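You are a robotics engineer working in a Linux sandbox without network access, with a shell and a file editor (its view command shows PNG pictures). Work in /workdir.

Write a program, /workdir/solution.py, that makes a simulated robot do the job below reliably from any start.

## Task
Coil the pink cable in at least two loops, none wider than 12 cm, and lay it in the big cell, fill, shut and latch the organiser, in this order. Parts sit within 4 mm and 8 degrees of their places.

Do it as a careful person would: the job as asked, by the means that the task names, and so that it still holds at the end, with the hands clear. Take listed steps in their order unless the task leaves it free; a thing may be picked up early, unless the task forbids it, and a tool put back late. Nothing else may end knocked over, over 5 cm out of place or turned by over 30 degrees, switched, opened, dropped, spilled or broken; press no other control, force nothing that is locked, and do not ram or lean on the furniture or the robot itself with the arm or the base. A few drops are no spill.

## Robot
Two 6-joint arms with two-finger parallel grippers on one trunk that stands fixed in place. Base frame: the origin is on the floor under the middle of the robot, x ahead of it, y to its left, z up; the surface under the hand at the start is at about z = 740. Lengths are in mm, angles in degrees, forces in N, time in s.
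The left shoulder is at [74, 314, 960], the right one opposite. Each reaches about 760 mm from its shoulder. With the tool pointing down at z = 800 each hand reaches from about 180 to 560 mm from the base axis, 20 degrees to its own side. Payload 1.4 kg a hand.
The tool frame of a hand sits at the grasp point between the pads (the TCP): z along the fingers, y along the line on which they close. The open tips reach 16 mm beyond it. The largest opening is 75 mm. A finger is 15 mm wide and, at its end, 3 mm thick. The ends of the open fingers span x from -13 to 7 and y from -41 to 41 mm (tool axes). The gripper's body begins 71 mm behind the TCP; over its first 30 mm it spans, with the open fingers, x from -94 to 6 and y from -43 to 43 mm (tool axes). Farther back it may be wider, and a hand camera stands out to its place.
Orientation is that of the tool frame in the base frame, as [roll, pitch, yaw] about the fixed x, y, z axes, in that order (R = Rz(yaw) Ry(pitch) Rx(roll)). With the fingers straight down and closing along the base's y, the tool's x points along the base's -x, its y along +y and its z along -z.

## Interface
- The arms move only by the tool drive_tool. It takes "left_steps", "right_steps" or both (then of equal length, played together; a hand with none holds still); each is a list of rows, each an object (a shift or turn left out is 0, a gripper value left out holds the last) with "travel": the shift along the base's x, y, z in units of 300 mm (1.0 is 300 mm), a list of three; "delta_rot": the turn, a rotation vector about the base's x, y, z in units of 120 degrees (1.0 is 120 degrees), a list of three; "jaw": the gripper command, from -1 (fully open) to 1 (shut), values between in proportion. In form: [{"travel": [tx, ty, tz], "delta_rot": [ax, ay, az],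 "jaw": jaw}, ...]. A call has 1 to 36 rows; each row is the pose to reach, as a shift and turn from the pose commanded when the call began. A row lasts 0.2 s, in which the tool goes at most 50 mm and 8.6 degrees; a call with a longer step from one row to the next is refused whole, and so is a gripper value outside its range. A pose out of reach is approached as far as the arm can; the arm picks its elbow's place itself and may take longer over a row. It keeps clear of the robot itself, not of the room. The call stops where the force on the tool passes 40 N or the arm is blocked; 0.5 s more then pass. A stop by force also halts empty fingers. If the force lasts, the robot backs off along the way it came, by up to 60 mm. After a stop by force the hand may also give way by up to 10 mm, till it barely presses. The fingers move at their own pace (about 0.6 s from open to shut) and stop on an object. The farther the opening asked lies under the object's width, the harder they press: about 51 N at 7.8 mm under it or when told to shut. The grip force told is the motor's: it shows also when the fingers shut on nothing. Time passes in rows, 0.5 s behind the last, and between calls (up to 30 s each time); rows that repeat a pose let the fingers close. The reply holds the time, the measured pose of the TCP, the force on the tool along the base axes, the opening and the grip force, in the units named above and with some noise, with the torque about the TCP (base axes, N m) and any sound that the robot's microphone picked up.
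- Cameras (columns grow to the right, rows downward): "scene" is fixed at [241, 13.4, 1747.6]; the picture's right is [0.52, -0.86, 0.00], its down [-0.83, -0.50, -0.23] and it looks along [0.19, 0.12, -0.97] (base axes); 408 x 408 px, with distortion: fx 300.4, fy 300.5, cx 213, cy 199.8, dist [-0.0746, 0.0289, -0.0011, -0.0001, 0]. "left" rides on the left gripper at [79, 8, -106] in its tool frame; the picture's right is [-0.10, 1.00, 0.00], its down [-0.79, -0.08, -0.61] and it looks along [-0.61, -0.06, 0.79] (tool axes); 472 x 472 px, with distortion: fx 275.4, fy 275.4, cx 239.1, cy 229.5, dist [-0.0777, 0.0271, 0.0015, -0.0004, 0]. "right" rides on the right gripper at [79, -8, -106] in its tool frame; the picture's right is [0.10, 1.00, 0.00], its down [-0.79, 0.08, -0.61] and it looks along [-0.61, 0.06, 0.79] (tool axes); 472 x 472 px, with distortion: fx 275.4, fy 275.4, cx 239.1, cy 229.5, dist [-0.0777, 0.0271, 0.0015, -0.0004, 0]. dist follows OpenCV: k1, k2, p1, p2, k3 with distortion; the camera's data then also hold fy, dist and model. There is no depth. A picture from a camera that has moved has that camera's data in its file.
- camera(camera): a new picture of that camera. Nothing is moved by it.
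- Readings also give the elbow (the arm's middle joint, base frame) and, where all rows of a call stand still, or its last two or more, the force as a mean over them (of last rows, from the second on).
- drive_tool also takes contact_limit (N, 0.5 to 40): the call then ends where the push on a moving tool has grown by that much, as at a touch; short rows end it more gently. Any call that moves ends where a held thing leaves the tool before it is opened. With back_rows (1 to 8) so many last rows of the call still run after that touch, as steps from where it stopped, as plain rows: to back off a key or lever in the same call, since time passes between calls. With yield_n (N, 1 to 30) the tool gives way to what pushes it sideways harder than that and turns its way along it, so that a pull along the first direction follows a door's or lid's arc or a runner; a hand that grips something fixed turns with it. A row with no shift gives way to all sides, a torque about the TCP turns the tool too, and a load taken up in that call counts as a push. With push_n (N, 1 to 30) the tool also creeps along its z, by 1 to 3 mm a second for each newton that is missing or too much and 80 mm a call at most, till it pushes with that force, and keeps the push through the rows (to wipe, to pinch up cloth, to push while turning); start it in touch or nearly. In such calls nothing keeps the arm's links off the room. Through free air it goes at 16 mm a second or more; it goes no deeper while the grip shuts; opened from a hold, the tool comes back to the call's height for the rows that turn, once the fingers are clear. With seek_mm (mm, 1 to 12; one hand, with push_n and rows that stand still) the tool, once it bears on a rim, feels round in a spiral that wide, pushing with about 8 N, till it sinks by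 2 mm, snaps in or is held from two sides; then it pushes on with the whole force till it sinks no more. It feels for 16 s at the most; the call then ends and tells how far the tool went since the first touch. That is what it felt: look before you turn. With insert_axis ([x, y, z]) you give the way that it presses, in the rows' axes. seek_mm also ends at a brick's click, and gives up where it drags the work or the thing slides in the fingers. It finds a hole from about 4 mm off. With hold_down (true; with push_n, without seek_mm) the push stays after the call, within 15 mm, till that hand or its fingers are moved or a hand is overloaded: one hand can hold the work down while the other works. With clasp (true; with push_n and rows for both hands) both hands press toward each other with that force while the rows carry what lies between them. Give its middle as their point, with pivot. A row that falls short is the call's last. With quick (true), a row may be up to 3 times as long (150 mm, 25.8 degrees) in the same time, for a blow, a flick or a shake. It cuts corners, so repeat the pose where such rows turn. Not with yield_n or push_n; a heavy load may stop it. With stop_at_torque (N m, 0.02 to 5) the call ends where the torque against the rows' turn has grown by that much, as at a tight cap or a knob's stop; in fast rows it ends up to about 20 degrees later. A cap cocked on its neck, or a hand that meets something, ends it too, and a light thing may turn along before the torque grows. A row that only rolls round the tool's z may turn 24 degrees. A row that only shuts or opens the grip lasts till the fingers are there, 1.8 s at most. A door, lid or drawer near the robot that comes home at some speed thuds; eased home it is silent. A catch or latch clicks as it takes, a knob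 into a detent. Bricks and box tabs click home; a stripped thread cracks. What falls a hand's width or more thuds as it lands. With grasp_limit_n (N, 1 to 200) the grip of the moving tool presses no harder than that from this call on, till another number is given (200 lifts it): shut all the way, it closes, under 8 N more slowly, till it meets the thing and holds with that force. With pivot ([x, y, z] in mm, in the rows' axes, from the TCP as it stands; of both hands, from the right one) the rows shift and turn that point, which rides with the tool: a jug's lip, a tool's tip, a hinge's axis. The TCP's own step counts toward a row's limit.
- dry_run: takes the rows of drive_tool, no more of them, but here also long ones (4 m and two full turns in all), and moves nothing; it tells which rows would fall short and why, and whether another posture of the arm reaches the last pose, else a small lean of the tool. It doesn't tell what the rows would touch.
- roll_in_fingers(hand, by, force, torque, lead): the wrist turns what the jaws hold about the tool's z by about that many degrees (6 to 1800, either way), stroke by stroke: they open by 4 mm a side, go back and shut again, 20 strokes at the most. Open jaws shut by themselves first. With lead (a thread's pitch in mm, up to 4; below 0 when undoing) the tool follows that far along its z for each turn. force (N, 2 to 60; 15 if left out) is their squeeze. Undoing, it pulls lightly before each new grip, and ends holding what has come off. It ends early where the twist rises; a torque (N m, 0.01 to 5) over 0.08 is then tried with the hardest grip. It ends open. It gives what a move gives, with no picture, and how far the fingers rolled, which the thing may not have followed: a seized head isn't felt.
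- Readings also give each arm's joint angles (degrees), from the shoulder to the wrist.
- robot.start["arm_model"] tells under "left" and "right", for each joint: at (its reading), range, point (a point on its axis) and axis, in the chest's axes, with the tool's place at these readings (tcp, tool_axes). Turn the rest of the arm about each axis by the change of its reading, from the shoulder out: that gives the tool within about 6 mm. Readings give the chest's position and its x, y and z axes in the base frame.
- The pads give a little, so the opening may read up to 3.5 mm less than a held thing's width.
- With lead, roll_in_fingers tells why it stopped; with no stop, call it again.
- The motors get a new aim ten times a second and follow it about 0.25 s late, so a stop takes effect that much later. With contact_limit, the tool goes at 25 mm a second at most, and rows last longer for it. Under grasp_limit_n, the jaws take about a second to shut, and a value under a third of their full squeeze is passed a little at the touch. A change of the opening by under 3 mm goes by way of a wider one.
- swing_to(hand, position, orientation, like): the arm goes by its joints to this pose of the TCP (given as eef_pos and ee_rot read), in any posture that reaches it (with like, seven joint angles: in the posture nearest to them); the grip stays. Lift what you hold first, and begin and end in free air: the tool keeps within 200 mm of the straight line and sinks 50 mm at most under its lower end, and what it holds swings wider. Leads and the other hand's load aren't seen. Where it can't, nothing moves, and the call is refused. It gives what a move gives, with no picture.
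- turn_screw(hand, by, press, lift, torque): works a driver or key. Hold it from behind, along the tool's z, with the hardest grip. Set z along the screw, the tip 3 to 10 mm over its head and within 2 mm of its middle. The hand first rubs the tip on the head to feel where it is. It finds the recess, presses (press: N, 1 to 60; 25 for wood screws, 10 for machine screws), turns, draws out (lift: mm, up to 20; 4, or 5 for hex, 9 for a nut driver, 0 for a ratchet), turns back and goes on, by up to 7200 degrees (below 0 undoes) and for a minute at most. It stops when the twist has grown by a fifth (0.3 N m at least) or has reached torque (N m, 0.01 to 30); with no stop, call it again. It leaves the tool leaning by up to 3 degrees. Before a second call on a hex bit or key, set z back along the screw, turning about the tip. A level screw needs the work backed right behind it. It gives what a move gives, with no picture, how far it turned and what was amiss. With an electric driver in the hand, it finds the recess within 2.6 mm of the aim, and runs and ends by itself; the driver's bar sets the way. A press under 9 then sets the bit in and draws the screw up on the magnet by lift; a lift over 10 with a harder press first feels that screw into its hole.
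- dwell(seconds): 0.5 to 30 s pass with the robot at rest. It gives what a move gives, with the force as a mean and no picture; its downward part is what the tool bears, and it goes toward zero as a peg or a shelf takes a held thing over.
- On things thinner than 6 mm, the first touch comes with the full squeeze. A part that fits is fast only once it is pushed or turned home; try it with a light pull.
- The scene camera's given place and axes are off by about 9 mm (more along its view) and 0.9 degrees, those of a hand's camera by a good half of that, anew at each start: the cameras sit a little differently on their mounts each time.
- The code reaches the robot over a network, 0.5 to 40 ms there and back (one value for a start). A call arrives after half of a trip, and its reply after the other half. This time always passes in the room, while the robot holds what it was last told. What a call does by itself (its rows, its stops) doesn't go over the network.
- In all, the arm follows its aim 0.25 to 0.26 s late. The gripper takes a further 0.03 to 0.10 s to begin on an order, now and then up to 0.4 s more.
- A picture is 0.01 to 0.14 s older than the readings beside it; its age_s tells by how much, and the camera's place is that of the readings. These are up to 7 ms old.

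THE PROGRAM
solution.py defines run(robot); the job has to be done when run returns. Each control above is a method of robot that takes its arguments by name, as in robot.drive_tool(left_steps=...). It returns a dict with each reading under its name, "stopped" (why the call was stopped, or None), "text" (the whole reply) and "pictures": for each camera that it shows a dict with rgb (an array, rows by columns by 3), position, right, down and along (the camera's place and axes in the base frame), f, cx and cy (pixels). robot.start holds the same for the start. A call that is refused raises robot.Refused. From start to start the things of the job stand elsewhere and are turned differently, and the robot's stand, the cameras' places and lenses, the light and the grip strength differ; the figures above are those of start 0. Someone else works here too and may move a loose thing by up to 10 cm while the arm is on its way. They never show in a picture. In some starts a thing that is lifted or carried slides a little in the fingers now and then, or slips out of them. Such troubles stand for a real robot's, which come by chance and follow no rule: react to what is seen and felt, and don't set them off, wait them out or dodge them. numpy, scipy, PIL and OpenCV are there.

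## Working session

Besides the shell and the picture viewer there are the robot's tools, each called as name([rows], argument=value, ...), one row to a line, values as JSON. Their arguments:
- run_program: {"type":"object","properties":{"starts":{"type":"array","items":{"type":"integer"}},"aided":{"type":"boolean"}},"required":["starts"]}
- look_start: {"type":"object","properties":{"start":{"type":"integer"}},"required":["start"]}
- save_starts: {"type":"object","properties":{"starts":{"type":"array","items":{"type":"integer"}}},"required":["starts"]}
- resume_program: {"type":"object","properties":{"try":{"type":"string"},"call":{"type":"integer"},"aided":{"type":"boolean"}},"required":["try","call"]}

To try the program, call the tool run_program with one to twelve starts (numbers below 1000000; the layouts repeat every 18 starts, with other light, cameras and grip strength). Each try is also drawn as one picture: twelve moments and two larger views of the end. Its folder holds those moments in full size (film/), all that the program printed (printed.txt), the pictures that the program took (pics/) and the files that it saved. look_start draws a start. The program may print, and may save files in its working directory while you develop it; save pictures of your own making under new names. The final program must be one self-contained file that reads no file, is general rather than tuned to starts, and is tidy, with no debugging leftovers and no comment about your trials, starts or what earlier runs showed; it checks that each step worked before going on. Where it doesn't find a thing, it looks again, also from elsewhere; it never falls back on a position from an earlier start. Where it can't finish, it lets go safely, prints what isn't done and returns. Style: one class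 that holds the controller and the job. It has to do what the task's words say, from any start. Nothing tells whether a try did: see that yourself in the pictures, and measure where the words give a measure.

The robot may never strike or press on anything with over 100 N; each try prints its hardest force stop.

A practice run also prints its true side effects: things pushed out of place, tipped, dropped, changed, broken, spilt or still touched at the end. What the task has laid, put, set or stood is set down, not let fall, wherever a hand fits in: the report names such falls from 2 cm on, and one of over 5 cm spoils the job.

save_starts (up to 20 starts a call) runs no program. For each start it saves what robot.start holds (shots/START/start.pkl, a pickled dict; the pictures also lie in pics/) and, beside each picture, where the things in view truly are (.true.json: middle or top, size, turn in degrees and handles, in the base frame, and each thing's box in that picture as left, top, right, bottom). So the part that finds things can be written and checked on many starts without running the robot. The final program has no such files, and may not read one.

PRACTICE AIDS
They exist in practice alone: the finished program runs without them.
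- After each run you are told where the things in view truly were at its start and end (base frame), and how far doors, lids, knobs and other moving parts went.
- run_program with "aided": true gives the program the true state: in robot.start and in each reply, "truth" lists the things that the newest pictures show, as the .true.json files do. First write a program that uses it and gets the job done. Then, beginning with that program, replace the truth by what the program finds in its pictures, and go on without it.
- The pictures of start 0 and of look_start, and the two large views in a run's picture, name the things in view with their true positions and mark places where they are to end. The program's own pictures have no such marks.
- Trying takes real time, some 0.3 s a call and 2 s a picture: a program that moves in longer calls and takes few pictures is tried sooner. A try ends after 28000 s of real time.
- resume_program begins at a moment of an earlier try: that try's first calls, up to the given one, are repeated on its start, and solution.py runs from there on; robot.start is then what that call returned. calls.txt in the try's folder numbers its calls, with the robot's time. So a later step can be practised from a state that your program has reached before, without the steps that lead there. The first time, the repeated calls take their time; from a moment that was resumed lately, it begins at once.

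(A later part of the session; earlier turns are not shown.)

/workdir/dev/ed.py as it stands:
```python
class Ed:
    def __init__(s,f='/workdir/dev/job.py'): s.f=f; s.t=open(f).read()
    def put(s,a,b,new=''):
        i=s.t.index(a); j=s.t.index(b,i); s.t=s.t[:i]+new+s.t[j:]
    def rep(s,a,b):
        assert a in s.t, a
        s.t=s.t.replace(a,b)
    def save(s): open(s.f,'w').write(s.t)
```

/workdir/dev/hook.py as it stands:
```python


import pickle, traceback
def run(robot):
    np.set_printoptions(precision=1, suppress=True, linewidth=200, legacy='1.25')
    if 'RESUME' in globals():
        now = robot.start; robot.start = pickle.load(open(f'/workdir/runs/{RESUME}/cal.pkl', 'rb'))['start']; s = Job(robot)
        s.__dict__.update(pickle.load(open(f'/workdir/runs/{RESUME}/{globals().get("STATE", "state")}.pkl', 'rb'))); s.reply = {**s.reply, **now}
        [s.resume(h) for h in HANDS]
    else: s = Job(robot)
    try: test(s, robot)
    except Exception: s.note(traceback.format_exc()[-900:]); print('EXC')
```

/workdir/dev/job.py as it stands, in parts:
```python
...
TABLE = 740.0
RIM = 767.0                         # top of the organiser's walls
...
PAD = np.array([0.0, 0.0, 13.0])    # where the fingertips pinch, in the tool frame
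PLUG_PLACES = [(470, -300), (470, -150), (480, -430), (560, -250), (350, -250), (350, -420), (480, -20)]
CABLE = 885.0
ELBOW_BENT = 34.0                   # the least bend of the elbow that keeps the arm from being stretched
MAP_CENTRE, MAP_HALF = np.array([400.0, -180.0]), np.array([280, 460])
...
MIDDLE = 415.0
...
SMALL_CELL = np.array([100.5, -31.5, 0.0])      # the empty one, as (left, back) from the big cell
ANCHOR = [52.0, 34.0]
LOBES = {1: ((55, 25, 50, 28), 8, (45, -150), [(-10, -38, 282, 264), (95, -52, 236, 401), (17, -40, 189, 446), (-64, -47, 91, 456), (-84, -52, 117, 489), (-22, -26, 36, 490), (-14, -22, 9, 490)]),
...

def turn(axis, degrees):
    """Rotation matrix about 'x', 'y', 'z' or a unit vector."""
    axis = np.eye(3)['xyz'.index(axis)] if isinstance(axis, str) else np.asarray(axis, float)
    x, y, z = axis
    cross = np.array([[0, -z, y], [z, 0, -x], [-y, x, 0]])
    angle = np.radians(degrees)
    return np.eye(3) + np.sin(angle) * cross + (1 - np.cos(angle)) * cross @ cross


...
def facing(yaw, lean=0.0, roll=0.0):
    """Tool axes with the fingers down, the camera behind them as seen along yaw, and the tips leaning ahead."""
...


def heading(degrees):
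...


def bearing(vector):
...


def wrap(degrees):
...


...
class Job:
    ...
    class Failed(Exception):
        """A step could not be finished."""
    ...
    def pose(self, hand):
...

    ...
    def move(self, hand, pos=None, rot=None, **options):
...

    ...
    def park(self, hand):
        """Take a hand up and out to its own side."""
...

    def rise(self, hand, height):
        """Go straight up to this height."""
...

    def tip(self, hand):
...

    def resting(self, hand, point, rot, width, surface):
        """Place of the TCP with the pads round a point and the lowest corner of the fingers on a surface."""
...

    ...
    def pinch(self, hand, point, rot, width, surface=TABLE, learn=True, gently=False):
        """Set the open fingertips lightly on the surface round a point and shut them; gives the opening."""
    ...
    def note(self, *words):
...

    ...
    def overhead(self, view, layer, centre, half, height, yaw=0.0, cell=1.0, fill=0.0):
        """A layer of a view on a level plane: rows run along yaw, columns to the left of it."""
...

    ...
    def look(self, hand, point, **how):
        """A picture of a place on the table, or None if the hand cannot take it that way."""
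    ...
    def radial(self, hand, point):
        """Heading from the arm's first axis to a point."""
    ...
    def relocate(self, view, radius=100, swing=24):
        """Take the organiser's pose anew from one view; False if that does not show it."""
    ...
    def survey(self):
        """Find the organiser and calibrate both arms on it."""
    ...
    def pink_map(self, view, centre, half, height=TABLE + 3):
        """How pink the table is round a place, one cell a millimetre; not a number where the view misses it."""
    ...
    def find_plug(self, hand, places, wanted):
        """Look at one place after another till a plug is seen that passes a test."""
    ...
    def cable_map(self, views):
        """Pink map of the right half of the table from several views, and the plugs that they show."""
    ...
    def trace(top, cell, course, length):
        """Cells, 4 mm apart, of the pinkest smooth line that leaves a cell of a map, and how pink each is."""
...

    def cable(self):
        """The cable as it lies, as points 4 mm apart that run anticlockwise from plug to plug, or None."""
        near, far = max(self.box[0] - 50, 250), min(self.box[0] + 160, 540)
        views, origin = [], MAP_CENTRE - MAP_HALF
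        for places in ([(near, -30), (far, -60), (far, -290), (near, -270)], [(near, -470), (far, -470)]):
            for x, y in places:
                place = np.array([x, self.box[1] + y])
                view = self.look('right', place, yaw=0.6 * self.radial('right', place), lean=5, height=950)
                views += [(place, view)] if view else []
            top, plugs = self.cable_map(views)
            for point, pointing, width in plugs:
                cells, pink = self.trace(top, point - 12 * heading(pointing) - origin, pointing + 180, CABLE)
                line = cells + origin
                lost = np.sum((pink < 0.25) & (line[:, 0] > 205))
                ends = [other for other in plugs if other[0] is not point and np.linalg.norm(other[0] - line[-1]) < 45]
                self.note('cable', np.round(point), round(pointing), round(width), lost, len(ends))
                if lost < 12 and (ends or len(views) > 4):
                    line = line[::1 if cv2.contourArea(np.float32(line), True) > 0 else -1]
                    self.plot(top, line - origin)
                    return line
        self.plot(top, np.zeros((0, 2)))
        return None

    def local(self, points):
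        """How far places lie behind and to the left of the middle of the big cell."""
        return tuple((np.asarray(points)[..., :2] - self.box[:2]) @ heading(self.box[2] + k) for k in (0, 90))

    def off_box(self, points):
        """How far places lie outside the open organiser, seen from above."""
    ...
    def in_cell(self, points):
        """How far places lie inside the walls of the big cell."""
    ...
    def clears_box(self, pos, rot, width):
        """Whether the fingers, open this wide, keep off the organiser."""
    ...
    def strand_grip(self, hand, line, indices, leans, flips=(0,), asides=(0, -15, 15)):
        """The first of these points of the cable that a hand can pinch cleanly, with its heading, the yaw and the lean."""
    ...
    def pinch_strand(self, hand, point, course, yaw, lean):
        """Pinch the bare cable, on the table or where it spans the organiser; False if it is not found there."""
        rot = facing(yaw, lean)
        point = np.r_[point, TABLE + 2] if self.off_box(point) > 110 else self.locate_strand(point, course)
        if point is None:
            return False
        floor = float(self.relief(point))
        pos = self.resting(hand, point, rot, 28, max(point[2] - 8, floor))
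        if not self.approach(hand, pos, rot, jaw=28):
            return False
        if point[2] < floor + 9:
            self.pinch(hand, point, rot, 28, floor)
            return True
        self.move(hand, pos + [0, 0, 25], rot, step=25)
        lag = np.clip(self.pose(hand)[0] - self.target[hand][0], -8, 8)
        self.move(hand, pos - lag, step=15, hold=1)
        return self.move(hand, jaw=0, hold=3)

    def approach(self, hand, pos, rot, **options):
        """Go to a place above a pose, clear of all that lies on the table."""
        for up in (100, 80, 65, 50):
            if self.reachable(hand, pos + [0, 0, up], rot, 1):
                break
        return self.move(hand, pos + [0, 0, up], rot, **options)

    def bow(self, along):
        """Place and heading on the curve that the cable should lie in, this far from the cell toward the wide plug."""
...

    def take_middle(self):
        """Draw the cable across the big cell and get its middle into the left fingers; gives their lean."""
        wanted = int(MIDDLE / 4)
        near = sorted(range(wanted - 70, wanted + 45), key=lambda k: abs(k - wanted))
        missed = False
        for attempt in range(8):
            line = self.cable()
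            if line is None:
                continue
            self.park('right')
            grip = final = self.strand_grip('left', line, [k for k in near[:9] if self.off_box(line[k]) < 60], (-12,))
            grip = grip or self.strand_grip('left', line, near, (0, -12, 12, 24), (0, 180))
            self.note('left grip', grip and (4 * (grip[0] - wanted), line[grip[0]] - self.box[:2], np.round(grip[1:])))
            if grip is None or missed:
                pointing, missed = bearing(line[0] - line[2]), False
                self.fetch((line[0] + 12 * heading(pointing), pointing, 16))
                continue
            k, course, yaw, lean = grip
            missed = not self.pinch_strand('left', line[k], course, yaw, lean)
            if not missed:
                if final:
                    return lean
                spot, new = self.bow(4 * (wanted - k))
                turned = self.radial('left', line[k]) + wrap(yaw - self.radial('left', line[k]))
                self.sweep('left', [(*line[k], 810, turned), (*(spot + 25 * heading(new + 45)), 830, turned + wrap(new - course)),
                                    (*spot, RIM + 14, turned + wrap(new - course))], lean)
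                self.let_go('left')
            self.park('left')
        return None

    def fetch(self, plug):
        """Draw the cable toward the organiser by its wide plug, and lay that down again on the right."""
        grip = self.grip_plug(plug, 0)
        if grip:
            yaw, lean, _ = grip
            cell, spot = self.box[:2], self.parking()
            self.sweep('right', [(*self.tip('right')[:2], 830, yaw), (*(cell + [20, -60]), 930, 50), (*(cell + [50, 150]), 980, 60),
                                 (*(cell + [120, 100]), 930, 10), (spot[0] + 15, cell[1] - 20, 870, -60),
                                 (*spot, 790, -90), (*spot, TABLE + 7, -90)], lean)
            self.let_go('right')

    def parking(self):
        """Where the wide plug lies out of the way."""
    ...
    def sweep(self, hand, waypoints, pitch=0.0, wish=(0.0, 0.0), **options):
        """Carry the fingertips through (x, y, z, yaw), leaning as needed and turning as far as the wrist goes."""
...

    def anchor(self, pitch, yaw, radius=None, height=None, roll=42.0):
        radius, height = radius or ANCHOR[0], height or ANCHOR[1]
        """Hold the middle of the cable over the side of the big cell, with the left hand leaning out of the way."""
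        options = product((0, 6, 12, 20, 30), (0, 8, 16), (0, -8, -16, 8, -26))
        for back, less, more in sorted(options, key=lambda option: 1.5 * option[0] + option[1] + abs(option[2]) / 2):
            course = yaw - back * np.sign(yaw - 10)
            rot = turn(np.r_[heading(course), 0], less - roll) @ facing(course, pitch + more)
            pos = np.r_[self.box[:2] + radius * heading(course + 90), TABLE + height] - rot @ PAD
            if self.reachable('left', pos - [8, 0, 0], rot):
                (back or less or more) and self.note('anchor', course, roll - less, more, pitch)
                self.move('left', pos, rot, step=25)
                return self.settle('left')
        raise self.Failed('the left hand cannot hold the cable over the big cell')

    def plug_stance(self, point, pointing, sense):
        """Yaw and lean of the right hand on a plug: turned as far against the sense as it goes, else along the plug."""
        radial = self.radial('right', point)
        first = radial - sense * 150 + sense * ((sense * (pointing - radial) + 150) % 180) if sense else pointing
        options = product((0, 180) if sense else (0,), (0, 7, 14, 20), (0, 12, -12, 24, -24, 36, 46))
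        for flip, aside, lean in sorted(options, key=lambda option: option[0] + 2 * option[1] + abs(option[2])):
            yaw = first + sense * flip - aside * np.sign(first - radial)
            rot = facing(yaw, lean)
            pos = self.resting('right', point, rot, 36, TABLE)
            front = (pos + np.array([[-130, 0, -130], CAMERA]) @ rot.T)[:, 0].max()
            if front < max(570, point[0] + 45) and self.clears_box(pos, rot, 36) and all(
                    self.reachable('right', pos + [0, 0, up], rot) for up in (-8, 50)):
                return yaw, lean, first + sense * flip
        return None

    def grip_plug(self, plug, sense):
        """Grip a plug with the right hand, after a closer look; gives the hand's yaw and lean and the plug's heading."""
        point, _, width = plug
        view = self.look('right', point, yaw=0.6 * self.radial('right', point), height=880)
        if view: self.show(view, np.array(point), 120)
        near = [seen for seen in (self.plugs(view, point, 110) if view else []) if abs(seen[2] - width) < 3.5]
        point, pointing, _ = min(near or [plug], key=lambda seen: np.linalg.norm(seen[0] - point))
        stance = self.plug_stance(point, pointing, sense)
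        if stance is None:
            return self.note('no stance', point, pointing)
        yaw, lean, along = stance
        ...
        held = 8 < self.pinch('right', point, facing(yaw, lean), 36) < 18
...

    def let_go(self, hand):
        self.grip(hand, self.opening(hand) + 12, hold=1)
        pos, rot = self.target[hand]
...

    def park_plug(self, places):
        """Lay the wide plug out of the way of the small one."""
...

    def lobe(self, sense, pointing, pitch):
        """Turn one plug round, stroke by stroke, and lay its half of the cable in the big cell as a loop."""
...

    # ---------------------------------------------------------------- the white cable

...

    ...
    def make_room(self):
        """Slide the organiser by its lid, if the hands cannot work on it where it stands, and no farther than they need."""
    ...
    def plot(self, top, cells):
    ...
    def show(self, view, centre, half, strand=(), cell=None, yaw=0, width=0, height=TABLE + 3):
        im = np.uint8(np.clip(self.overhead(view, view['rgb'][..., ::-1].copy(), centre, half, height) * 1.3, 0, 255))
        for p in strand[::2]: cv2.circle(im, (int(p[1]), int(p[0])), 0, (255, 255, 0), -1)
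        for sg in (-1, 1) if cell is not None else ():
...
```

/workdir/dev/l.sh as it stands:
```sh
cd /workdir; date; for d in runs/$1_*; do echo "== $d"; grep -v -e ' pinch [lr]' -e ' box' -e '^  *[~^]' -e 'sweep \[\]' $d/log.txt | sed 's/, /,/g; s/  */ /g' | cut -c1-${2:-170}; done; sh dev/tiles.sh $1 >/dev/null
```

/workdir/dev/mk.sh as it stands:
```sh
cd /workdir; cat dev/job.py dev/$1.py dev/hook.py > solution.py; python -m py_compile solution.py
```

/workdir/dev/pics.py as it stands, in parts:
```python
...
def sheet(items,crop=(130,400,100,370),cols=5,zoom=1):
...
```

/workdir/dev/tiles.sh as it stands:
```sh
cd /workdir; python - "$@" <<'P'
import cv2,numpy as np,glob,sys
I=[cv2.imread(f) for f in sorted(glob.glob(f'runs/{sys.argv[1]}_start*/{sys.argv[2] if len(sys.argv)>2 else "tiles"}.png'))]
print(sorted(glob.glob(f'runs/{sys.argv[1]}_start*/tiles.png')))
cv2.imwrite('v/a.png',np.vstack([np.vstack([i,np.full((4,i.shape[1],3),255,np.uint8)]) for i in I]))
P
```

```bash
cd /workdir && cp dev/job.py dev/job_pluglay.py && python - <<'E'
import sys; sys.path.insert(0,'dev')
from ed import Ed
e=Ed()
e.put("PLUG_PLACES =","CABLE = 885")
e.put("ANCHOR = [52","\n\ndef turn(",'''KINKS = ((40, 160), (125, 150))     # how far behind a plug the cable is bent, and by how much
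HOLD = 80.0                         # how far behind the plug it is held to be laid
LOBES = {1: dict(anchor=(55, 25, 45), yaw=8, pull=-85, total=510, hold=((52, 30), (41, 18)),
                 path=[(-18, -41, 224, 209), (71, -49, 177, 98), (33, -26, 96, 65), (-37, -21, 96, 17), (-1, -23, 32, 3), (-12, -29, 7, 13)]),
         -1: dict(anchor=(8, 35, 45), yaw=24, pull=-70, total=458, hold=((52, 30), (41, 18)),
                  path=[(-18, -41, 224, 209), (71, -49, 177, 98), (33, -26, 96, 65), (-37, -21, 96, 17), (-1, -23, 32, 3), (-12, -29, 7, 13)])}
''')
e.put("    def cable(self):","    def local(",'''    def cable(self):
        """The cable as it lies, as points 4 mm apart from the wide plug on, or None."""
        near, far = 255, np.clip(self.box[0] + 160, 440, 510)
        views, origin = [], MAP_CENTRE - MAP_HALF
        for places in ([(near, -30), (far, -60), (far, -290), (near, -270)], [(near, -470), (far, -470)]):
            for x, y in places:
                place = np.array([x, self.box[1] + y])
                view = self.look('right', place, yaw=0.6 * self.radial('right', place), lean=5, height=950)
                views += [(place, view)] if view else []
            top, plugs = self.cable_map(views)
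            for point, pointing, width in plugs:
                cells, pink = self.trace(top, point - 12 * heading(pointing) - origin, pointing + 180, CABLE)
                line = cells + origin
                lost = (pink < 0.25) & (line[:, 0] > 205)
                ends = [other for other in plugs if other[0] is not point and np.linalg.norm(other[0] - line[-1]) < 45]
                self.note('cable', np.round(point), round(pointing), round(width), lost.sum(), len(ends))
                whole = lost.sum() < 12 and ends
                if whole or width > 14 and lost[:130].sum() < 8 and (len(views) > 4 or pink[:130].min() > 0.2):
                    line = line[::-1] if whole and ends[0][2] > width + 1.5 else line
                    self.plot(top, line - origin)
                    return line
        self.plot(top, np.zeros((0, 2)))
        return None

''')
e.put("        if point[2] < floor + 9:","    def approach(",'''        if not self.clears_box(pos, rot, 28):
            return self.note('no room', point) or False
        if point[2] < floor + 9:
            self.pinch(hand, point, rot, 28, floor)
        else:
            self.move(hand, pos + [0, 0, 25], rot, step=25)
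            lag = np.clip(self.pose(hand)[0] - self.target[hand][0], -8, 8)
            self.move(hand, pos - lag, step=15, hold=1)
            self.move(hand, jaw=0, hold=3)
        if self.opening(hand) > 5.5:
            self.note('caught', self.opening(hand))
            self.let_go(hand)
            return False
        return True

''')
e.put("    def take_middle(self):","    def fetch(",'''    def take_middle(self):
        """Draw the cable across the big cell and pinch its middle; gives the left hand's lean and the halves' lengths."""
        wanted = int(MIDDLE / 4)
        near = sorted(range(wanted - 70, wanted + 25), key=lambda k: abs(k - wanted))
        missed = True
        for attempt in range(9):
            line = self.cable()
            if line is None:
                continue
            grip = final = None
            if not missed:
                self.park('right')
                grip = final = self.strand_grip('left', line, [k for k in near[:9] if self.off_box(line[k]) < 60], (-12,))
                grip = grip or self.strand_grip('left', line, near, (0, -12, 12, 24), (0, 180))
                self.note('left grip', grip and (4 * (grip[0] - wanted), line[grip[0]] - self.box[:2], np.round(grip[1:])))
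            if grip is None:
                pointing, missed = bearing(line[0] - line[2]), False
                self.fetch((line[0] + 12 * heading(pointing), pointing, 16))
                continue
            k, course, yaw, lean = grip
            missed = not self.pinch_strand('left', line[k], course, yaw, lean)
            if not missed:
                if final:
                    return lean, {-1: 4.0 * k, 1: CABLE - 4 * k}
                spot, new = self.bow(4 * (wanted - k))
                turned = self.radial('left', line[k]) + wrap(yaw - self.radial('left', line[k]))
                self.sweep('left', [(*line[k], 810, turned), (*(spot + 25 * heading(new + 45)), 830, turned + wrap(new - course)),
                                    (*spot, RIM + 14, turned + wrap(new - course))], lean)
                self.let_go('left', 30)
            self.park('left')
        raise self.Failed('the middle of the pink cable could not be gripped')

''')
e.put("    def anchor(self","        options = product((0, 6, 12",'''    def anchor(self, pitch, yaw, radius, height, roll=42.0):
        """Hold the middle of the cable over the side of the big cell, with the left hand leaning out of the way."""
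''')
e.rep("def plug_stance(self, point, pointing, sense):","def plug_stance(self, point, pointing, sense, width=36):")
e.rep("pos = self.resting('right', point, rot, 36, TABLE)\n            front","pos = self.resting('right', point, rot, width, TABLE)\n            front")
e.rep("self.clears_box(pos, rot, 36) and all(","self.clears_box(pos, rot, width) and all(")
e.rep('''    def let_go(self, hand):
        self.grip(hand, self.opening(hand) + 12, hold=1)''','''    def let_go(self, hand, wider=12):
        self.grip(hand, self.opening(hand) + wider, hold=1)''')
e.put("    def lobe(self","    # ---------------------------------------------------------------- the white",'''    def tail(self, sense, places):
        """The last stretch of one half of the cable, as points 4 mm apart from its plug on, with all the pink near it."""
        def wanted(plug):
            return self.in_cell(plug[0]) < 0 and (sense < 0 or plug[2] < 14)
        plug = self.find_plug('right', places, wanted)
        if plug is None:
            return None
        centre = plug[0] - 35 * heading(plug[1])
        view = self.look('right', centre, yaw=0.6 * self.radial('right', centre), height=900)
        seen = [other for other in self.plugs(view, centre, 130) if wanted(other)] if view else []
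        if not seen:
            return None
        point, pointing, _ = min(seen, key=lambda other: np.linalg.norm(other[0] - plug[0]))
        top = self.pink_map(view, centre, 170, TABLE + 2)
        cells, pink = self.trace(top, point - 12 * heading(pointing) - centre + 170, pointing + 180, 170)
        self.show(view, centre, 170, cells)
        return cells + centre - 170, pink, np.argwhere(np.nan_to_num(top) > 0.3) + centre - 170

    def grip_tail(self, sense, along, places):
        """Pinch the bare cable about this far behind a plug; gives that length, the hand's yaw and lean and the cable's heading."""
        found = self.tail(sense, places)
        if found is None:
            return self.note('no tail')
        line, pink, cells = found
        for k in sorted(range(int(along / 4) - 4, int(along / 4) + 4), key=lambda k: abs(4 * k + 4 - along)):
            course = bearing(line[k - 2] - line[k + 2])
            offsets = cells - line[k]
            beside = np.abs(offsets @ heading(course + 90))[np.abs(offsets @ heading(course)) < 13]
            width = min(30.0, 2 * beside[beside > 8].min(initial=99) - 10)
            stance = width > 15 and np.mean(pink[:k + 3] > 0.25) > 0.85 and self.plug_stance(line[k], course, sense, width)
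            if stance:
                break
        else:
            return self.note('no tail grip', along, line[k] - self.box[:2], round(width), np.mean(pink[:k + 3] > 0.25))
        yaw, lean, parallel = stance
        rot = facing(yaw, lean)
        self.approach('right', self.resting('right', line[k], rot, width, TABLE), rot)
        opening = self.pinch('right', line[k], rot, width)
        self.note('tail', 4 * k + 4, np.round(line[k] - self.box[:2]), round(course), 'yaw', round(yaw), lean, round(width), opening)
        if opening > 5.5:
            self.let_go('right')
            return None
        return 4 * k + 4, yaw, lean, course + yaw - parallel

    def put_down(self, way, lean):
        """Carry the cable along a way that ends on the table, and leave it there; gives where to look for it."""
        self.sweep('right', way, lean)
        self.let_go('right')
        end = np.array(way[-1][:2])
        return [end, end + [60, -100], end + [-50, -100], end + [100, 50]]

    def turning_place(self, sense, length):
        """Where the end of a half is laid down, turned round, to be gripped anew."""
        at = self.tip('left')[:2] + (0.55 * length + 15) * heading(LOBES[sense]['pull'] + 8 * sense)
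        while self.off_box(at) < 55:
            at[1] -= 5
        return at

    def kink(self, sense, length, places):
        """Bend the end of one half of the cable twice, so that it keeps a hook, and leave that turned toward the cell."""
        pull = LOBES[sense]['pull']
        for along, bend in KINKS:
            for attempt in range(3):
                grip = self.grip_tail(sense, along, places)
                if grip:
                    break
            else:
                raise self.Failed('the end of the pink cable could not be gripped')
            along, yaw, lean, course = grip
            straight, spot = yaw + wrap(pull - course), self.tip('left')[:2] + (length - along - 25) * heading(pull)
            way = [(*self.tip('right')[:2], TABLE + 16, yaw), (*(spot - 25 * heading(pull)), TABLE + 16, straight + sense * bend / 2),
                   (*spot, TABLE + 16, straight + sense * bend)]
            self.sweep('right', way, lean, hold=1)
            if along < HOLD:
                way = [(*(spot - 60 * heading(pull) + 20 * heading(pull + 90 * sense)), TABLE + 6, straight + sense * (bend - 20))]
            else:
                at = self.turning_place(sense, length - along)
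                way = [(*(at + [10 * sense, -30]), TABLE + 50, straight + sense * 183), (*at, TABLE + 6, straight + sense * 198)]
            places = self.put_down(way, lean)
        return places

    def lobe(self, sense, length, pitch, places):
        """Make one half of the cable into a loop in the big cell, while the left hand holds the middle."""
        plan = LOBES[sense]
        self.anchor(pitch, *plan['anchor'])
        places = self.kink(sense, length, places)
        leaving, path = plan['yaw'] + 90 + 90 * sense, np.array(plan['path'], float)
        path[:, :2] = self.box[:2] + (path[:, :2] * [sense, 1]) @ turn('z', plan['yaw'])[:2, :2].T
        for stroke in range(4):
            grip = self.grip_tail(sense, HOLD, places)
            if not grip:
                continue
            along, yaw, lean, course = grip
            turned = 290 + wrap(sense * (course - leaving) - 290)
            room = sense * (self.radial('right', self.box) - yaw) + 120
            self.note('stroke', sense, 'turned', round(turned), 'can', round(turned + room))
            start = (*self.tip('right')[:2], TABLE + 50, yaw)
            if turned + room > plan['total'] - 45:
                way = [(x, y, TABLE + z, yaw + sense * max(0, plan['total'] - short - turned)) for x, y, z, short in path]
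                self.sweep('right', [start, way[0]], lean, (0, -15))
                self.anchor(pitch, plan['yaw'], *plan['hold'][0])
                self.sweep('right', way, lean, (0, -15))
                self.anchor(pitch, plan['yaw'], *plan['hold'][1])
                self.note('laid', round(turned + sense * (self.yaw - yaw)))
                self.let_go('right')
                return True
            at = self.turning_place(sense, length - along - 50)
            goal = yaw + sense * (330 - turned)
            places = self.put_down([start, (*(at + [10 * sense, -30]), TABLE + 50, goal), (*at, TABLE + 6, goal)], lean)
        return False

''')
e.rep("im = np.uint8(np.clip(self.overhead(view, view['rgb'][..., ::-1].copy(), centre, half, height) * 1.3, 0, 255))\n        for p in strand[::2]: cv2.circle(im, (int(p[1]), int(p[0])), 0, (255, 255, 0), -1)","im = np.uint8(np.clip(self.overhead(view, view['rgb'][..., ::-1].copy(), centre, half, height) * 1.3, 0, 255))\n        for p in strand[9::10]: cv2.circle(im, (int(p[1]), int(p[0])), 3, (255, 255, 0), -1)")
e.rep("        if view: self.show(view, np.array(point), 120)\n","")
e.save()
E
cat > dev/t_k.py <<'E'

def test(s, robot):
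    s.views = []
    views = s.survey()
    pickle.dump(dict(views=views, error=s.error, box=s.box, start={k: v for k, v in robot.start.items() if k != 'pictures'}), open('cal.pkl', 'wb'))
    s.make_room()
    pitch, lengths = s.take_middle()
    s.rise('left', 820)
    s.anchor(pitch, 55, 25, 45)
    s.park_plug([s.box[:2] + p for p in ([130, -220], [150, -130], [150, -400], [0, -330])])
    pickle.dump(dict(error=s.error, box=s.box, level=s.level, pitch=pitch, lengths=lengths), open('state.pkl', 'wb'))
    s.note('anchored', lengths)
    def cell():
        v = s.look('right', s.box[:2] + [0, -10], yaw=s.radial('right', s.box), height=900, lean=5)
        if v: s.relocate(v); s.show(v, s.box[:2], 100, height=TABLE + 14)
    s.note('B', s.lobe(1, lengths[1], pitch, [s.box[:2] + p for p in ([100, -250], [0, -330], [150, -130], [150, -400])])); cell()
    s.note('A', s.lobe(-1, lengths[-1], pitch, [s.parking(), s.box[:2] + [100, -250]])); cell()
    s.park('right')
    s.anchor(pitch, 24, 44, 30, 12); s.anchor(pitch, 24, 46, 12, 12)
    s.let_go('left'); s.park('left'); cell()
E
sh dev/mk.sh t_k; grep -v -e WARN -e '^$' v/opt5.log | tail -3 | cut -c1-600
```

```text
5 med 8.25 best 7.12 lim 0.11
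6 med 5.61 best 3.97 lim 0.00
7 med 10.45 best 8.17 lim 0.11
```

run_program(starts=[0,10,8,7,4], aided=true)

```text
start 0: the program ran to its end; ended at 183 s after 132 calls; force stops 0; side effects: guest lead is still touched; picture: runs/062_start0/film.png
truly, at the start (base frame, mm): pink cable middle [443.0, -170.0, 742.0]; big cell top [400.0, 96.0, 742.0], turned -81.0 degrees; guest cable organiser middle [393.0, 128.0, 753.0], turned -81.0 degrees; strapped white cable middle [416.0, 199.0, 752.0], turned -81.0 degrees; strapped white cable middle [454.0, 375.0, 750.0], turned -124.0 degrees; organiser lid middle [524.0, 148.0, 751.0], turned to 188.4 degrees (shut 0.0, open 200.0); wide pink plug middle [600.0, -125.0, 744.0], turned -85.0 degrees
truly, at the end (base frame, mm): pink cable middle [444.0, -9.0, 761.0]; big cell top [400.0, 96.0, 742.0], turned -81.0 degrees; guest cable organiser middle [393.0, 128.0, 753.0], turned -81.0 degrees; strapped white cable middle [416.0, 199.0, 752.0], turned -81.0 degrees; strapped white cable middle [454.0, 375.0, 750.0], turned -124.0 degrees; organiser lid middle [524.0, 148.0, 751.0], turned to 188.4 degrees (shut 0.0, open 200.0); wide pink plug middle [532.0, -106.0, 744.0], turned -168.0 degrees; small pink plug middle [437.0, -232.0, 754.0], turned -116.0 degrees; left organiser latch middle [588.0, 214.0, 743.0], turned to 88.1 degrees (shut 0.0, open 110.0); leaflet middle [792.0, 131.0, 873.0], turned -85.0 degrees
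truly, parts that move: organiser lid turns from 0 (shut) to 200 (open) degrees: 188.4 at the start, 188.4 to 188.4 on the way, 188.4 at the end; right organiser latch turns from 0 (shut) to 110 (open) degrees: 88 at the start, 88 to 88 on the way, 88 at the end; left organiser latch turns from 0 (shut) to 110 (open) degrees: 88 at the start, 88 to 88.1 on the way, 88.1 at the end
EXC

start 10: the program ran to its end; ended at 202 s after 150 calls; force stops 0; side effects: guest lead is still touched; picture: runs/062_start10/film.png
truly, at the start (base frame, mm): pink cable middle [365.0, -256.0, 742.0]; big cell top [355.0, 145.0, 742.0], turned -67.0 degrees; guest cable organiser middle [340.0, 175.0, 753.0], turned -67.0 degrees; strapped white cable middle [345.0, 250.0, 752.0], turned -67.0 degrees; strapped white cable middle [280.0, 367.0, 750.0], turned 134.0 degrees; organiser lid middle [462.0, 226.0, 751.0], turned to 188.4 degrees (shut 0.0, open 200.0); wide pink plug middle [511.0, -184.0, 744.0], turned -74.0 degrees; small pink plug middle [527.0, -242.0, 743.0], turned -75.0 degrees
truly, at the end (base frame, mm): pink cable middle [407.0, 52.0, 758.0]; big cell top [351.0, 147.0, 742.0], turned -72.0 degrees; guest cable organiser middle [339.0, 178.0, 753.0], turned -72.0 degrees; strapped white cable middle [351.0, 252.0, 752.0], turned -73.0 degrees; organiser lid middle [466.0, 218.0, 751.0], turned to 188.4 degrees (shut 0.0, open 200.0); small pink plug middle [389.0, -164.0, 746.0], turned -57.0 degrees; wide pink plug middle [532.0, -54.0, 744.0], turned -160.0 degrees; right organiser latch middle [552.0, 187.0, 743.0], turned to 88.1 degrees (shut 0.0, open 110.0); left organiser latch middle [519.0, 293.0, 743.0], turned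 to 88.1 degrees (shut 0.0, open 110.0)
truly, parts that move: organiser lid turns from 0 (shut) to 200 (open) degrees: 188.4 at the start, 187.3 to 189.4 on the way, 188.4 at the end; left organiser latch turns from 0 (shut) to 110 (open) degrees: 88 at the start, 88 to 88.1 on the way, 88.1 at the end; right organiser latch turns from 0 (shut) to 110 (open) degrees: 88 at the start, 88 to 88.1 on the way, 88.1 at the end
EXC

start 8: the program ran to its end; ended at 198 s after 143 calls; force stops 0; side effects: guest lead is still touched; picture: runs/062_start8/film.png
truly, at the start (base frame, mm): pink cable middle [297.0, -239.0, 742.0]; big cell top [295.0, -10.0, 742.0], turned -89.0 degrees; guest cable organiser middle [293.0, 24.0, 753.0], turned -89.0 degrees; strapped white cable middle [325.0, 91.0, 752.0], turned -89.0 degrees; strapped white cable middle [456.0, 313.0, 750.0], turned -127.0 degrees; wide pink plug middle [427.0, -209.0, 744.0], turned -94.0 degrees; small pink plug middle [423.0, -269.0, 743.0], turned -94.0 degrees; organiser lid middle [425.0, 25.0, 751.0], turned to 188.4 degrees (shut 0.0, open 200.0); leaflet middle [688.0, 48.0, 873.0], turned -91.0 degrees
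truly, at the end (base frame, mm): pink cable middle [348.0, -98.0, 761.0]; big cell top [309.0, -14.0, 742.0], turned -89.0 degrees; guest cable organiser middle [307.0, 20.0, 753.0], turned -89.0 degrees; strapped white cable middle [340.0, 87.0, 752.0], turned -89.0 degrees; strapped white cable middle [456.0, 313.0, 750.0], turned -127.0 degrees; small pink plug middle [370.0, -285.0, 746.0], turned -25.0 degrees; organiser lid middle [439.0, 21.0, 751.0], turned to 188.4 degrees (shut 0.0, open 200.0); wide pink plug middle [482.0, -161.0, 747.0], turned -131.0 degrees; right organiser latch middle [513.0, -34.0, 743.0], turned to 88.1 degrees (shut 0.0, open 110.0); leaflet middle [688.0, 48.0, 873.0], turned -91.0 degrees
truly, parts that move: organiser lid turns from 0 (shut) to 200 (open) degrees: 188.4 at the start, 186.8 to 190.9 on the way, 188.4 at the end; left organiser latch turns from 0 (shut) to 110 (open) degrees: 88 at the start, 88 to 88.1 on the way, 88.1 at the end; right organiser latch turns from 0 (shut) to 110 (open) degrees: 88 at the start, 88 to 88.1 on the way, 88.1 at the end
EXC

start 7: the program ran to its end; ended at 237 s after 180 calls; force stops 0; side effects: guest lead is still touched; picture: runs/062_start7/film.png
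truly, at the start (base frame, mm): pink cable middle [304.0, -326.0, 742.0]; big cell top [289.0, 10.0, 742.0], turned -118.0 degrees; guest cable organiser middle [303.0, 40.0, 753.0], turned -118.0 degrees; strapped white cable middle [364.0, 83.0, 752.0], turned -118.0 degrees; strapped white cable middle [271.0, 245.0, 750.0], turned -178.0 degrees; organiser lid middle [420.0, -22.0, 751.0], turned to 188.4 degrees (shut 0.0, open 200.0); right organiser latch middle [458.0, -106.0, 743.0], turned to 88.0 degrees (shut 0.0, open 110.0); wide pink plug middle [431.0, -223.0, 744.0], turned -62.0 degrees; small pink plug middle [459.0, -276.0, 743.0], turned -62.0 degrees; left organiser latch middle [511.0, -7.0, 743.0], turned to 88.0 degrees (shut 0.0, open 110.0); leaflet middle [670.0, 129.0, 873.0], turned -79.0 degrees
truly, at the end (base frame, mm): pink cable middle [351.0, -89.0, 758.0]; big cell top [294.0, 8.0, 742.0], turned -119.0 degrees; guest cable organiser middle [309.0, 38.0, 753.0], turned -119.0 degrees; strapped white cable middle [370.0, 81.0, 752.0], turned -119.0 degrees; strapped white cable middle [271.0, 245.0, 750.0], turned -178.0 degrees; organiser lid middle [425.0, -25.0, 751.0], turned to 188.4 degrees (shut 0.0, open 200.0); small pink plug middle [338.0, -307.0, 746.0], turned 26.0 degrees; wide pink plug middle [492.0, -173.0, 744.0], turned -147.0 degrees; leaflet middle [670.0, 129.0, 873.0], turned -79.0 degrees
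truly, parts that move: organiser lid turns from 0 (shut) to 200 (open) degrees: 188.4 at the start, 188.2 to 191.1 on the way, 188.4 at the end; right organiser latch turns from 0 (shut) to 110 (open) degrees: 88 at the start, 88 to 88.1 on the way, 88.1 at the end; left organiser latch turns from 0 (shut) to 110 (open) degrees: 88 at the start, 88 to 88.1 on the way, 88.1 at the end
EXC

start 4: the program ran to its end; ended at 298 s after 228 calls; force stops 0; side effects: none; picture: runs/062_start4/film.png
truly, at the start (base frame, mm): pink cable middle [302.0, -409.0, 742.0]; big cell top [332.0, -38.0, 742.0], turned -90.0 degrees; guest cable organiser middle [330.0, -5.0, 753.0], turned -90.0 degrees; strapped white cable middle [363.0, 62.0, 752.0], turned -90.0 degrees; strapped white cable middle [431.0, 209.0, 750.0], turned 94.0 degrees; wide pink plug middle [448.0, -336.0, 744.0], turned -74.0 degrees; organiser lid middle [462.0, -4.0, 751.0], turned to 188.4 degrees (shut 0.0, open 200.0); small pink plug middle [464.0, -394.0, 743.0], turned -74.0 degrees; leaflet middle [710.0, -20.0, 873.0], turned -85.0 degrees
truly, at the end (base frame, mm): pink cable middle [289.0, -93.0, 762.0]; big cell top [330.0, -34.0, 742.0], turned -90.0 degrees; guest cable organiser middle [328.0, 0.0, 753.0], turned -90.0 degrees; strapped white cable middle [362.0, 65.0, 752.0], turned -90.0 degrees; strapped white cable middle [431.0, 209.0, 750.0], turned 94.0 degrees; wide pink plug middle [335.0, -113.0, 745.0], turned 97.0 degrees; small pink plug middle [321.0, -136.0, 746.0], turned 50.0 degrees; organiser lid middle [460.0, 0.0, 751.0], turned to 188.4 degrees (shut 0.0, open 200.0); right organiser latch middle [533.0, -56.0, 743.0],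 turned to 88.3 degrees (shut 0.0, open 110.0); left organiser latch middle [533.0, 56.0, 743.0], turned to 88.3 degrees (shut 0.0, open 110.0); leaflet middle [710.0, -20.0, 873.0], turned -85.0 degrees
truly, parts that move: organiser lid turns from 0 (shut) to 200 (open) degrees: 188.4 at the start, 188.4 to 188.4 on the way, 188.4 at the end; left organiser latch turns from 0 (shut) to 110 (open) degrees: 88 at the start, 88 to 88.3 on the way, 88.3 at the end; right organiser latch turns from 0 (shut) to 110 (open) degrees: 88 at the start, 88 to 88.3 on the way, 88.3 at the end
```

```bash
cd /workdir && sh dev/l.sh 062 120; grep -A1 mean v/opt5.log | cut -c1-700
```

```text
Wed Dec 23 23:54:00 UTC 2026
== runs/062_start0
44.5 room 0 0
52.8 cable [ 589. -121.] 7 17 0 1
62.4 grip [ 199. -223.] 6 yaw 6 36 14.2
85.5 cable [ 529. -105.] -60 19 0 1
87.7 left grip (0,array([ -28.1,-173. ]),array([ 97.,277., 0.]))
92.4 strand left [364.1 -72.6] 97 0.69 [366.1 -72.5 748. ]
118.0 cable [ 529. -103.] -62 19 0 0
120.2 left grip (0,array([ -4.6,-12.3]),array([ 54., 54.,-12.]))
123.9 strand left [387.6 88.1] 54 0.71 [385.2 89.8 770.5]
146.3 grip [ 139. -201.] -67 yaw -67 12 14.5
150.8 anchored {-1: 412.0,1: 473.0}
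164.4 tail 40 [ 161. -233.] -39 yaw -39 36 30 0.9
176.1 no tail
179.6 no tail
183.1 no tail
183.1 Traceback (most recent call last):
 File "solution.py",line 1465,in run
 try: test(s,robot)
 File "solution.py",line 1450,in test
 s.note('B',s.lobe(1,lengths[1],pitch,[s.box[:2] + p for p in ([100,-250],[0,-330],[150,-130],[150,-400])])); cell()
 File "solution.py",line 1020,in lobe
 places = self.kink(sense,length,places)
 File "solution.py",line 1002,in kink
 raise self.Failed('the end of the pink cable could not be gripped')
<run_path>.Job.Failed: the end of the pink cable could not be gripped

== runs/062_start10
44.4 room 0 -5
60.2 relocate 33 273 [-1.6 2.3 0. ] -1.0
62.3 room 0 0
70.5 cable [ 504. -181.] 17 16 47 1
70.5 cable [ 523. -237.] 16 12 95 0
74.5 cable [ 504. -181.] 17 16 0 1
83.1 grip [ 157. -332.] 17 yaw 17 24 14.2
83.1 sweep [(-60,-16,-40)] (17,-8,-8) (-86,0,-24)
106.8 cable [516. -50.] -65 19 0 1
109.1 left grip (0,array([ -25.2,-173.3]),array([ 86.,266., 0.]))
113.6 strand left [319.6 -23.3] 86 0.65 [322.5 -24. 743. ]
138.6 cable [518. -54.] -64 20 3 1
141.0 left grip (0,array([-3.1,-7.5]),array([ 46., 46.,-12.]))
144.6 strand left [341.6 142.5] 46 0.64 [338. 145.9 773. ]
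166.3 grip [ 177. -203.] -69 yaw -69 0 14.4
170.4 anchored {-1: 412.0,1: 473.0}
183.9 tail 40 [ 111. -261.] -55 yaw -55 0 30 1.3
196.6 no tail
199.2 no tail
201.9 no tail
201.9 Traceback (most recent call last):
 File "solution.py",line 1465,in run
 try: test(s,robot)
 File "solution.py",line 1450,in test
 s.note('B',s.lobe(1,lengths[1],pitch,[s.box[:2] + p for p in ([100,-250],[0,-330],[150,-130],[150,-400])])); cell()
 File "solution.py",line 1020,in lobe
 places = self.kink(sense,length,places)
 File "solution.py",line 1002,in kink
 raise self.Failed('the end of the pink cable could not be gripped')
<run_path>.Job.Failed: the end of the pink cable could not be gripped

== runs/062_start4
52.9 room 0 0
60.7 cable [ 455. -332.] 17 16 21 1
60.7 cable [ 473. -388.] 17 12 8 1
69.9 grip [ 116. -300.] 16 yaw 16 12 14.3
91.0 cable [ 522. -233.] -49 20 0 1
92.8 left grip (0,array([ -34.2,-165.9]),array([ 71.,251., 24.]))
97.7 strand left [ 304.8 -198.5] 71 0.65 [ 309.4 -200.5 750.5]
121.2 cable [ 522. -233.] -49 20 1 1
122.9 left grip (0,array([-5.9,-2.2]),array([ 44., 44.,-12.]))
127.0 strand left [333.1 -34.8] 44 0.7 [334.6 -36.2 773. ]
147.7 grip [ 184. -199.] -54 yaw -54 24 14.3
151.8 anchored {-1: 412.0,1: 473.0}
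164.6 tail 40 [ 108. -276.] -62 yaw -62 0 30 1.4
177.2 no tail grip 125 [ 171.6 -174.8] 6 0.5135135135135135
186.7 tail 124 [ -21. -222.] -42 yaw -42 0 30 1.6
191.3 short: 47 []
201.6 short: 47 []
201.6 no tail
204.4 no tail
207.1 no tail
209.7 no tail
209.7 B False
211.7 relocate 20 218 [-1.1 0.8 0.2] -0.5
212.6 short: 33 ['row 1 (row 1: the arm would meet the other arm; short by 5.0 mm and 6.0 degrees)']
224.4 tail 40 [ 161. -142.] -80 yaw 100 0 30 1.2
243.2 tail 124 [ 112. -198.] -102 yaw 78 0 30 0.7
256.4 no tail grip 80.0 [ 61. -132.7] 30 0.8461538461538461
258.7 no tail grip 80.0 [ 59.8 -134.6] 30 0.8461538461538461
261.1 no tail grip 80.0 [ 60.1 -135. ] 30 0.8461538461538461
270.1 tail 88 [ 57. -142.] -129 yaw 51 0 30 1.2
270.1 stroke -1 turned 153 can 280
278.6 A False
283.1 relocate 22 223 [-0.9 0.1 -0. ] -0.6
297.6 relocate 32 273 [-1.9 4. -0.1] -0.8
== runs/062_start7
54.3 room 8 0
69.4 relocate 33 292 [-3.6 -0.7 -0.2] -0.1
72.1 room 0 0
79.7 cable [ 428. -249.] 26 15 0 1
88.6 grip [ 118. -244.] 25 yaw 25 0 14.2
109.8 cable [ 492. -211.] -56 18 0 1
111.5 left grip (0,array([ -22.8,-165.5]),array([ 81.,261., 12.]))
116.7 strand left [ 287.5 -169.9] 81 0.56 [ 266.4 -163.4 788. ]
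139.5 cable [ 492. -211.] -56 18 0 1
141.3 left grip (0,array([ -23.5,-170.1]),array([ 81.,261., 12.]))
146.4 strand left [ 286.7 -174.5] 81 0.64 [ 292.5 -176.2 748. ]
170.2 cable [ 488. -207.] -53 17 0 1
171.9 left grip (0,array([ 1. ,10.7]),array([ 41., 41.,-12.]))
175.8 strand left [311.3 6.3] 41 0.68 [309.8 7.7 768. ]
183.8 anchor 55 42.0 -8 -12
196.5 grip [ 180. -201.] -56 yaw -56 0 14.5
200.8 anchored {-1: 412.0,1: 473.0}
200.8 anchor 55 42.0 -8 -12
212.9 tail 40 [ 124. -242.] -41 yaw -41 0 30 1.5
227.5 no tail
230.8 no tail
237.2 no tail
237.2 Traceback (most recent call last):
 File "solution.py",line 1465,in run
 try: test(s,robot)
 File "solution.py",line 1450,in test
 s.note('B',s.lobe(1,lengths[1],pitch,[s.box[:2] + p for p in ([100,-250],[0,-330],[150,-130],[150,-400])])); cell()
 File "solution.py",line 1020,in lobe
 places = self.kink(sense,length,places)
 File "solution.py",line 1002,in kink
 raise self.Failed('the end of the pink cable could not be gripped')
<run_path>.Job.Failed: the end of the pink cable could not be gripped

== runs/062_start8
53.6 room 8 0
70.4 relocate 32 265 [-5.4 -2.6 -0.3] -0.1
73.2 room 8 0
90.8 relocate 33 250 [ 0.5 -2.3 0.2] 2.0
93.6 room 0 0
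101.7 cable [ 417. -217.] -3 17 0 1
110.6 grip [ 109. -199.] -4 yaw -4 0 14.5
133.6 cable [ 490. -210.] -50 19 0 1
135.4 left grip (-12,array([ -18.1,-128.2]),array([ 65., 50.,-12.]))
140.2 strand left [ 289.2 -143.5] 65 0.61 [ 296.8 -148.3 750.5]
162.0 grip [ 175. -175.] -47 yaw -47 12 14.5
166.9 anchored {-1: 400.0,1: 485.0}
179.5 tail 40 [ 77. -220.] -20 yaw -20 0 30 1.3
191.3 no tail
194.6 no tail
197.8 no tail
197.8 Traceback (most recent call last):
 File "solution.py",line 1465,in run
 try: test(s,robot)
 File "solution.py",line 1450,in test
 s.note('B',s.lobe(1,lengths[1],pitch,[s.box[:2] + p for p in ([100,-250],[0,-330],[150,-130],[150,-400])])); cell()
 File "solution.py",line 1020,in lobe
 places = self.kink(sense,length,places)
 File "solution.py",line 1002,in kink
 raise self.Failed('the end of the pink cable could not be gripped')
<run_path>.Job.Failed: the end of the pink cable could not be gripped

B | mean 6.07 | o1 r69 w107 t1.9 | o1 r68 w107 t1.6 | o12 r78 w121 t1.5 | o1 r68 w110 t1.6 | o1 r73 w119 t1.4 | o1 r73 w115 t1.6 | o1 r72 w133 t1.3 | o1 r72 w109 t1.6 | o16 r82 w120 t1.6 | o1 r72 w120 t1.5 | o1 r65 w107 t1.6 | o1 r72 w113 t1.5 | o1 r66 w108 t1.6 | o1 r72 w112 t1.6 | o1 r69 w121 t1.5 | o1 r64 w110 t1.6 | o1 r70 w127 t1.3 | o1 r68 w128 t1.3 | o1 r72 w126 t1.6 | o1 r67 w114 t1.6 | o1 r70 w114 t1.5 | o1 r72 w112 t1.6 | o1 r68 w129 t1.5 | o1 r73 w117 t1.6
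[55. 31. 41. 21.] [[-11.0, -39.0, 216.0, 232.0], [75.0, -52.0, 178.0, 107.0], [57.0, -17.0, 52.0, 71.0], [-32.0, -2.0, 91.0, 22.0], [16.0, -20.0, 33.0, 31.0], [-21.0, -21.0, 10.0, 7.0]]
--
A | mean 6.71 | o0 r55 w103 t1.5 | o1 r64 w122 t1.0 | o0 r65 w116 t1.4 | o1 r66 w128 t1.1 | o0 r62 w106 t1.5 | o40 r136 w172 t0.9 | o1 r67 w131 t1.3 | o1 r65 w115 t1.4 | o20 r134 w181 t-0.3 | o0 r48 w88 t1.4 | o1 r72 w110 t1.4 | o1 r74 w111 t1.5 | o0 r58 w108 t1.3 | o8 r68 w97 t1.5 | o1 r65 w94 t1.4 | o0 r58 w95 t1.7 | o1 r64 w108 t1.4 | o0 r62 w109 t1.4 | o40 r123 w155 t1.0 | o162 r220 w425 t0.0 | o11 r80 w121 t1.4 | o0 r60 w101 t1.6 | o0 r48 w93 t1.5 | o1 r65 w114 t1.3
[55. 29. 46. 21.] [[-16.0, -82.0, 233.0, 195.0], [41.0, -61.0, 179.0, 116.0], [33.0, -35.0, 94.0, 68.0], [-23.0, -4.0, 113.0, 10.0], [-18.0, -14.0, 40.0, 13.0], [-26.0, -17.0, 9.0, 19.0]]
```

View /workdir/v/a.png

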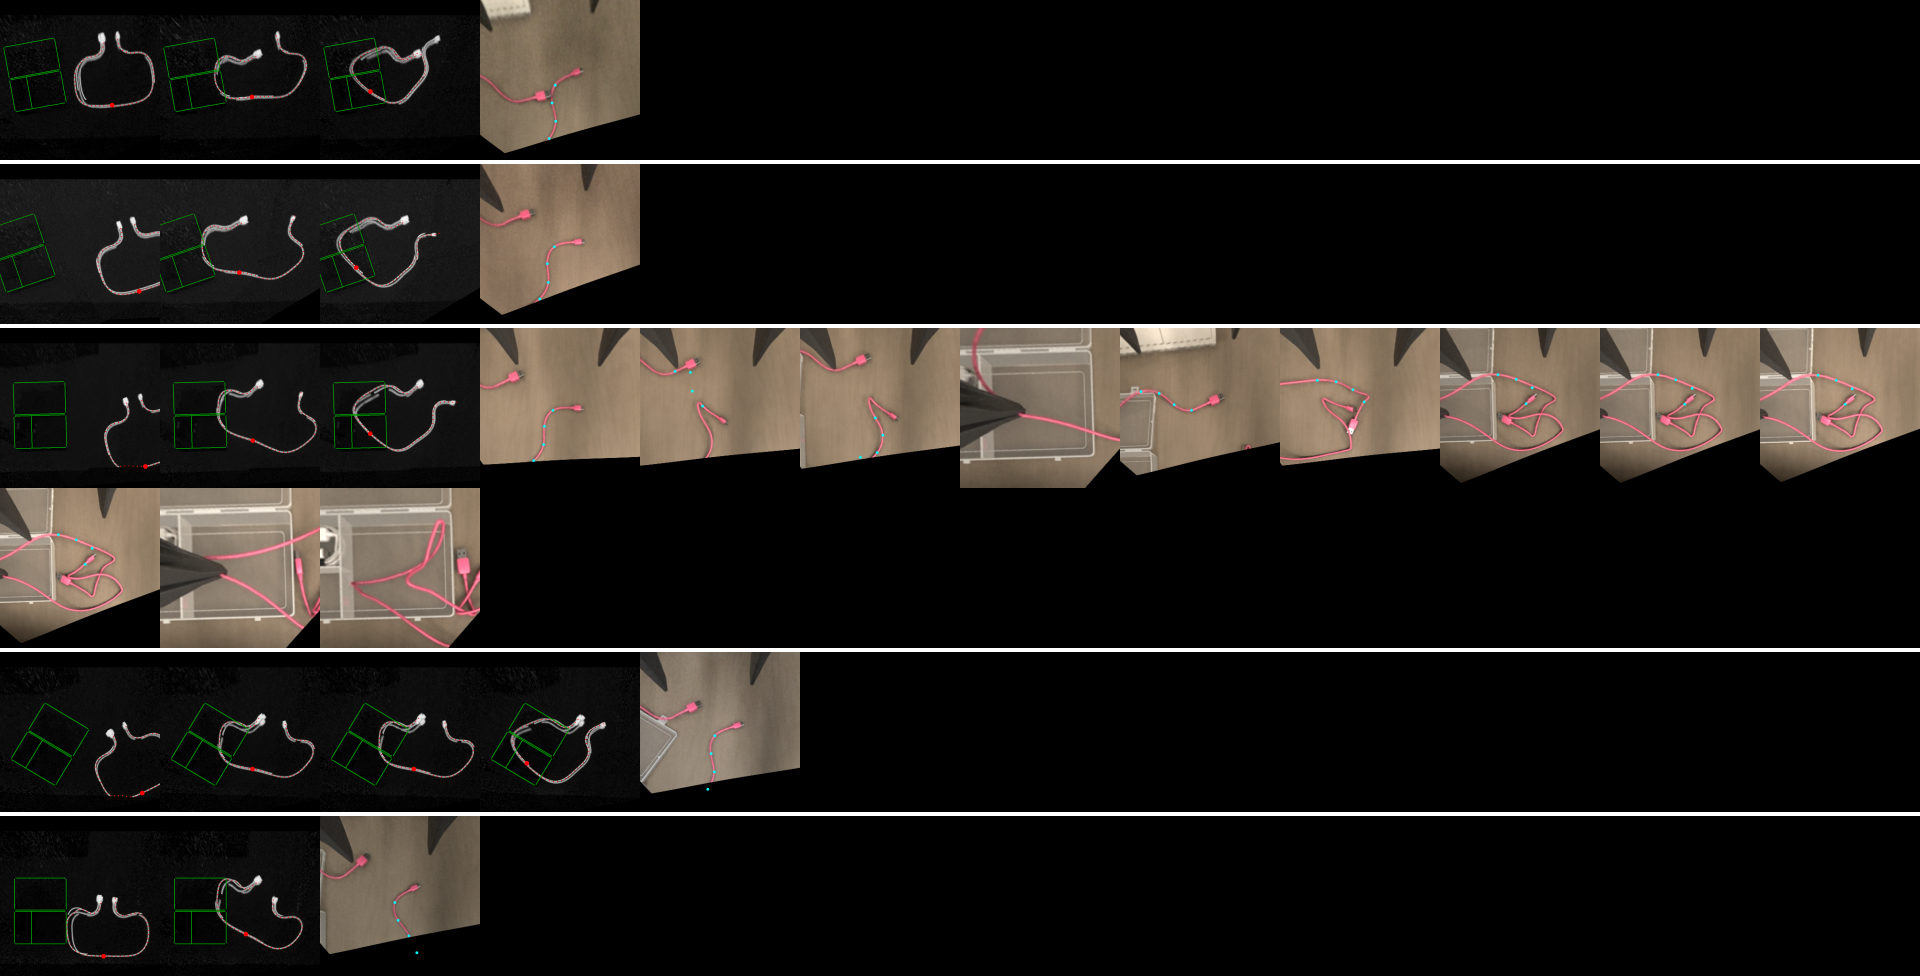

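```bash
cd /workdir && python - <<'E'
import sys; sys.path.insert(0,'dev')
from pics import *
sheet([('062_start0',174,'right'),('062_start10',194,'right'),('062_start8',189,'right'),('062_start7',224,'right'),('062_start4',176,'right'),('062_start4',236,'right')],crop=(0,330,40,440),cols=3)
E
```

```text
(no output)
```

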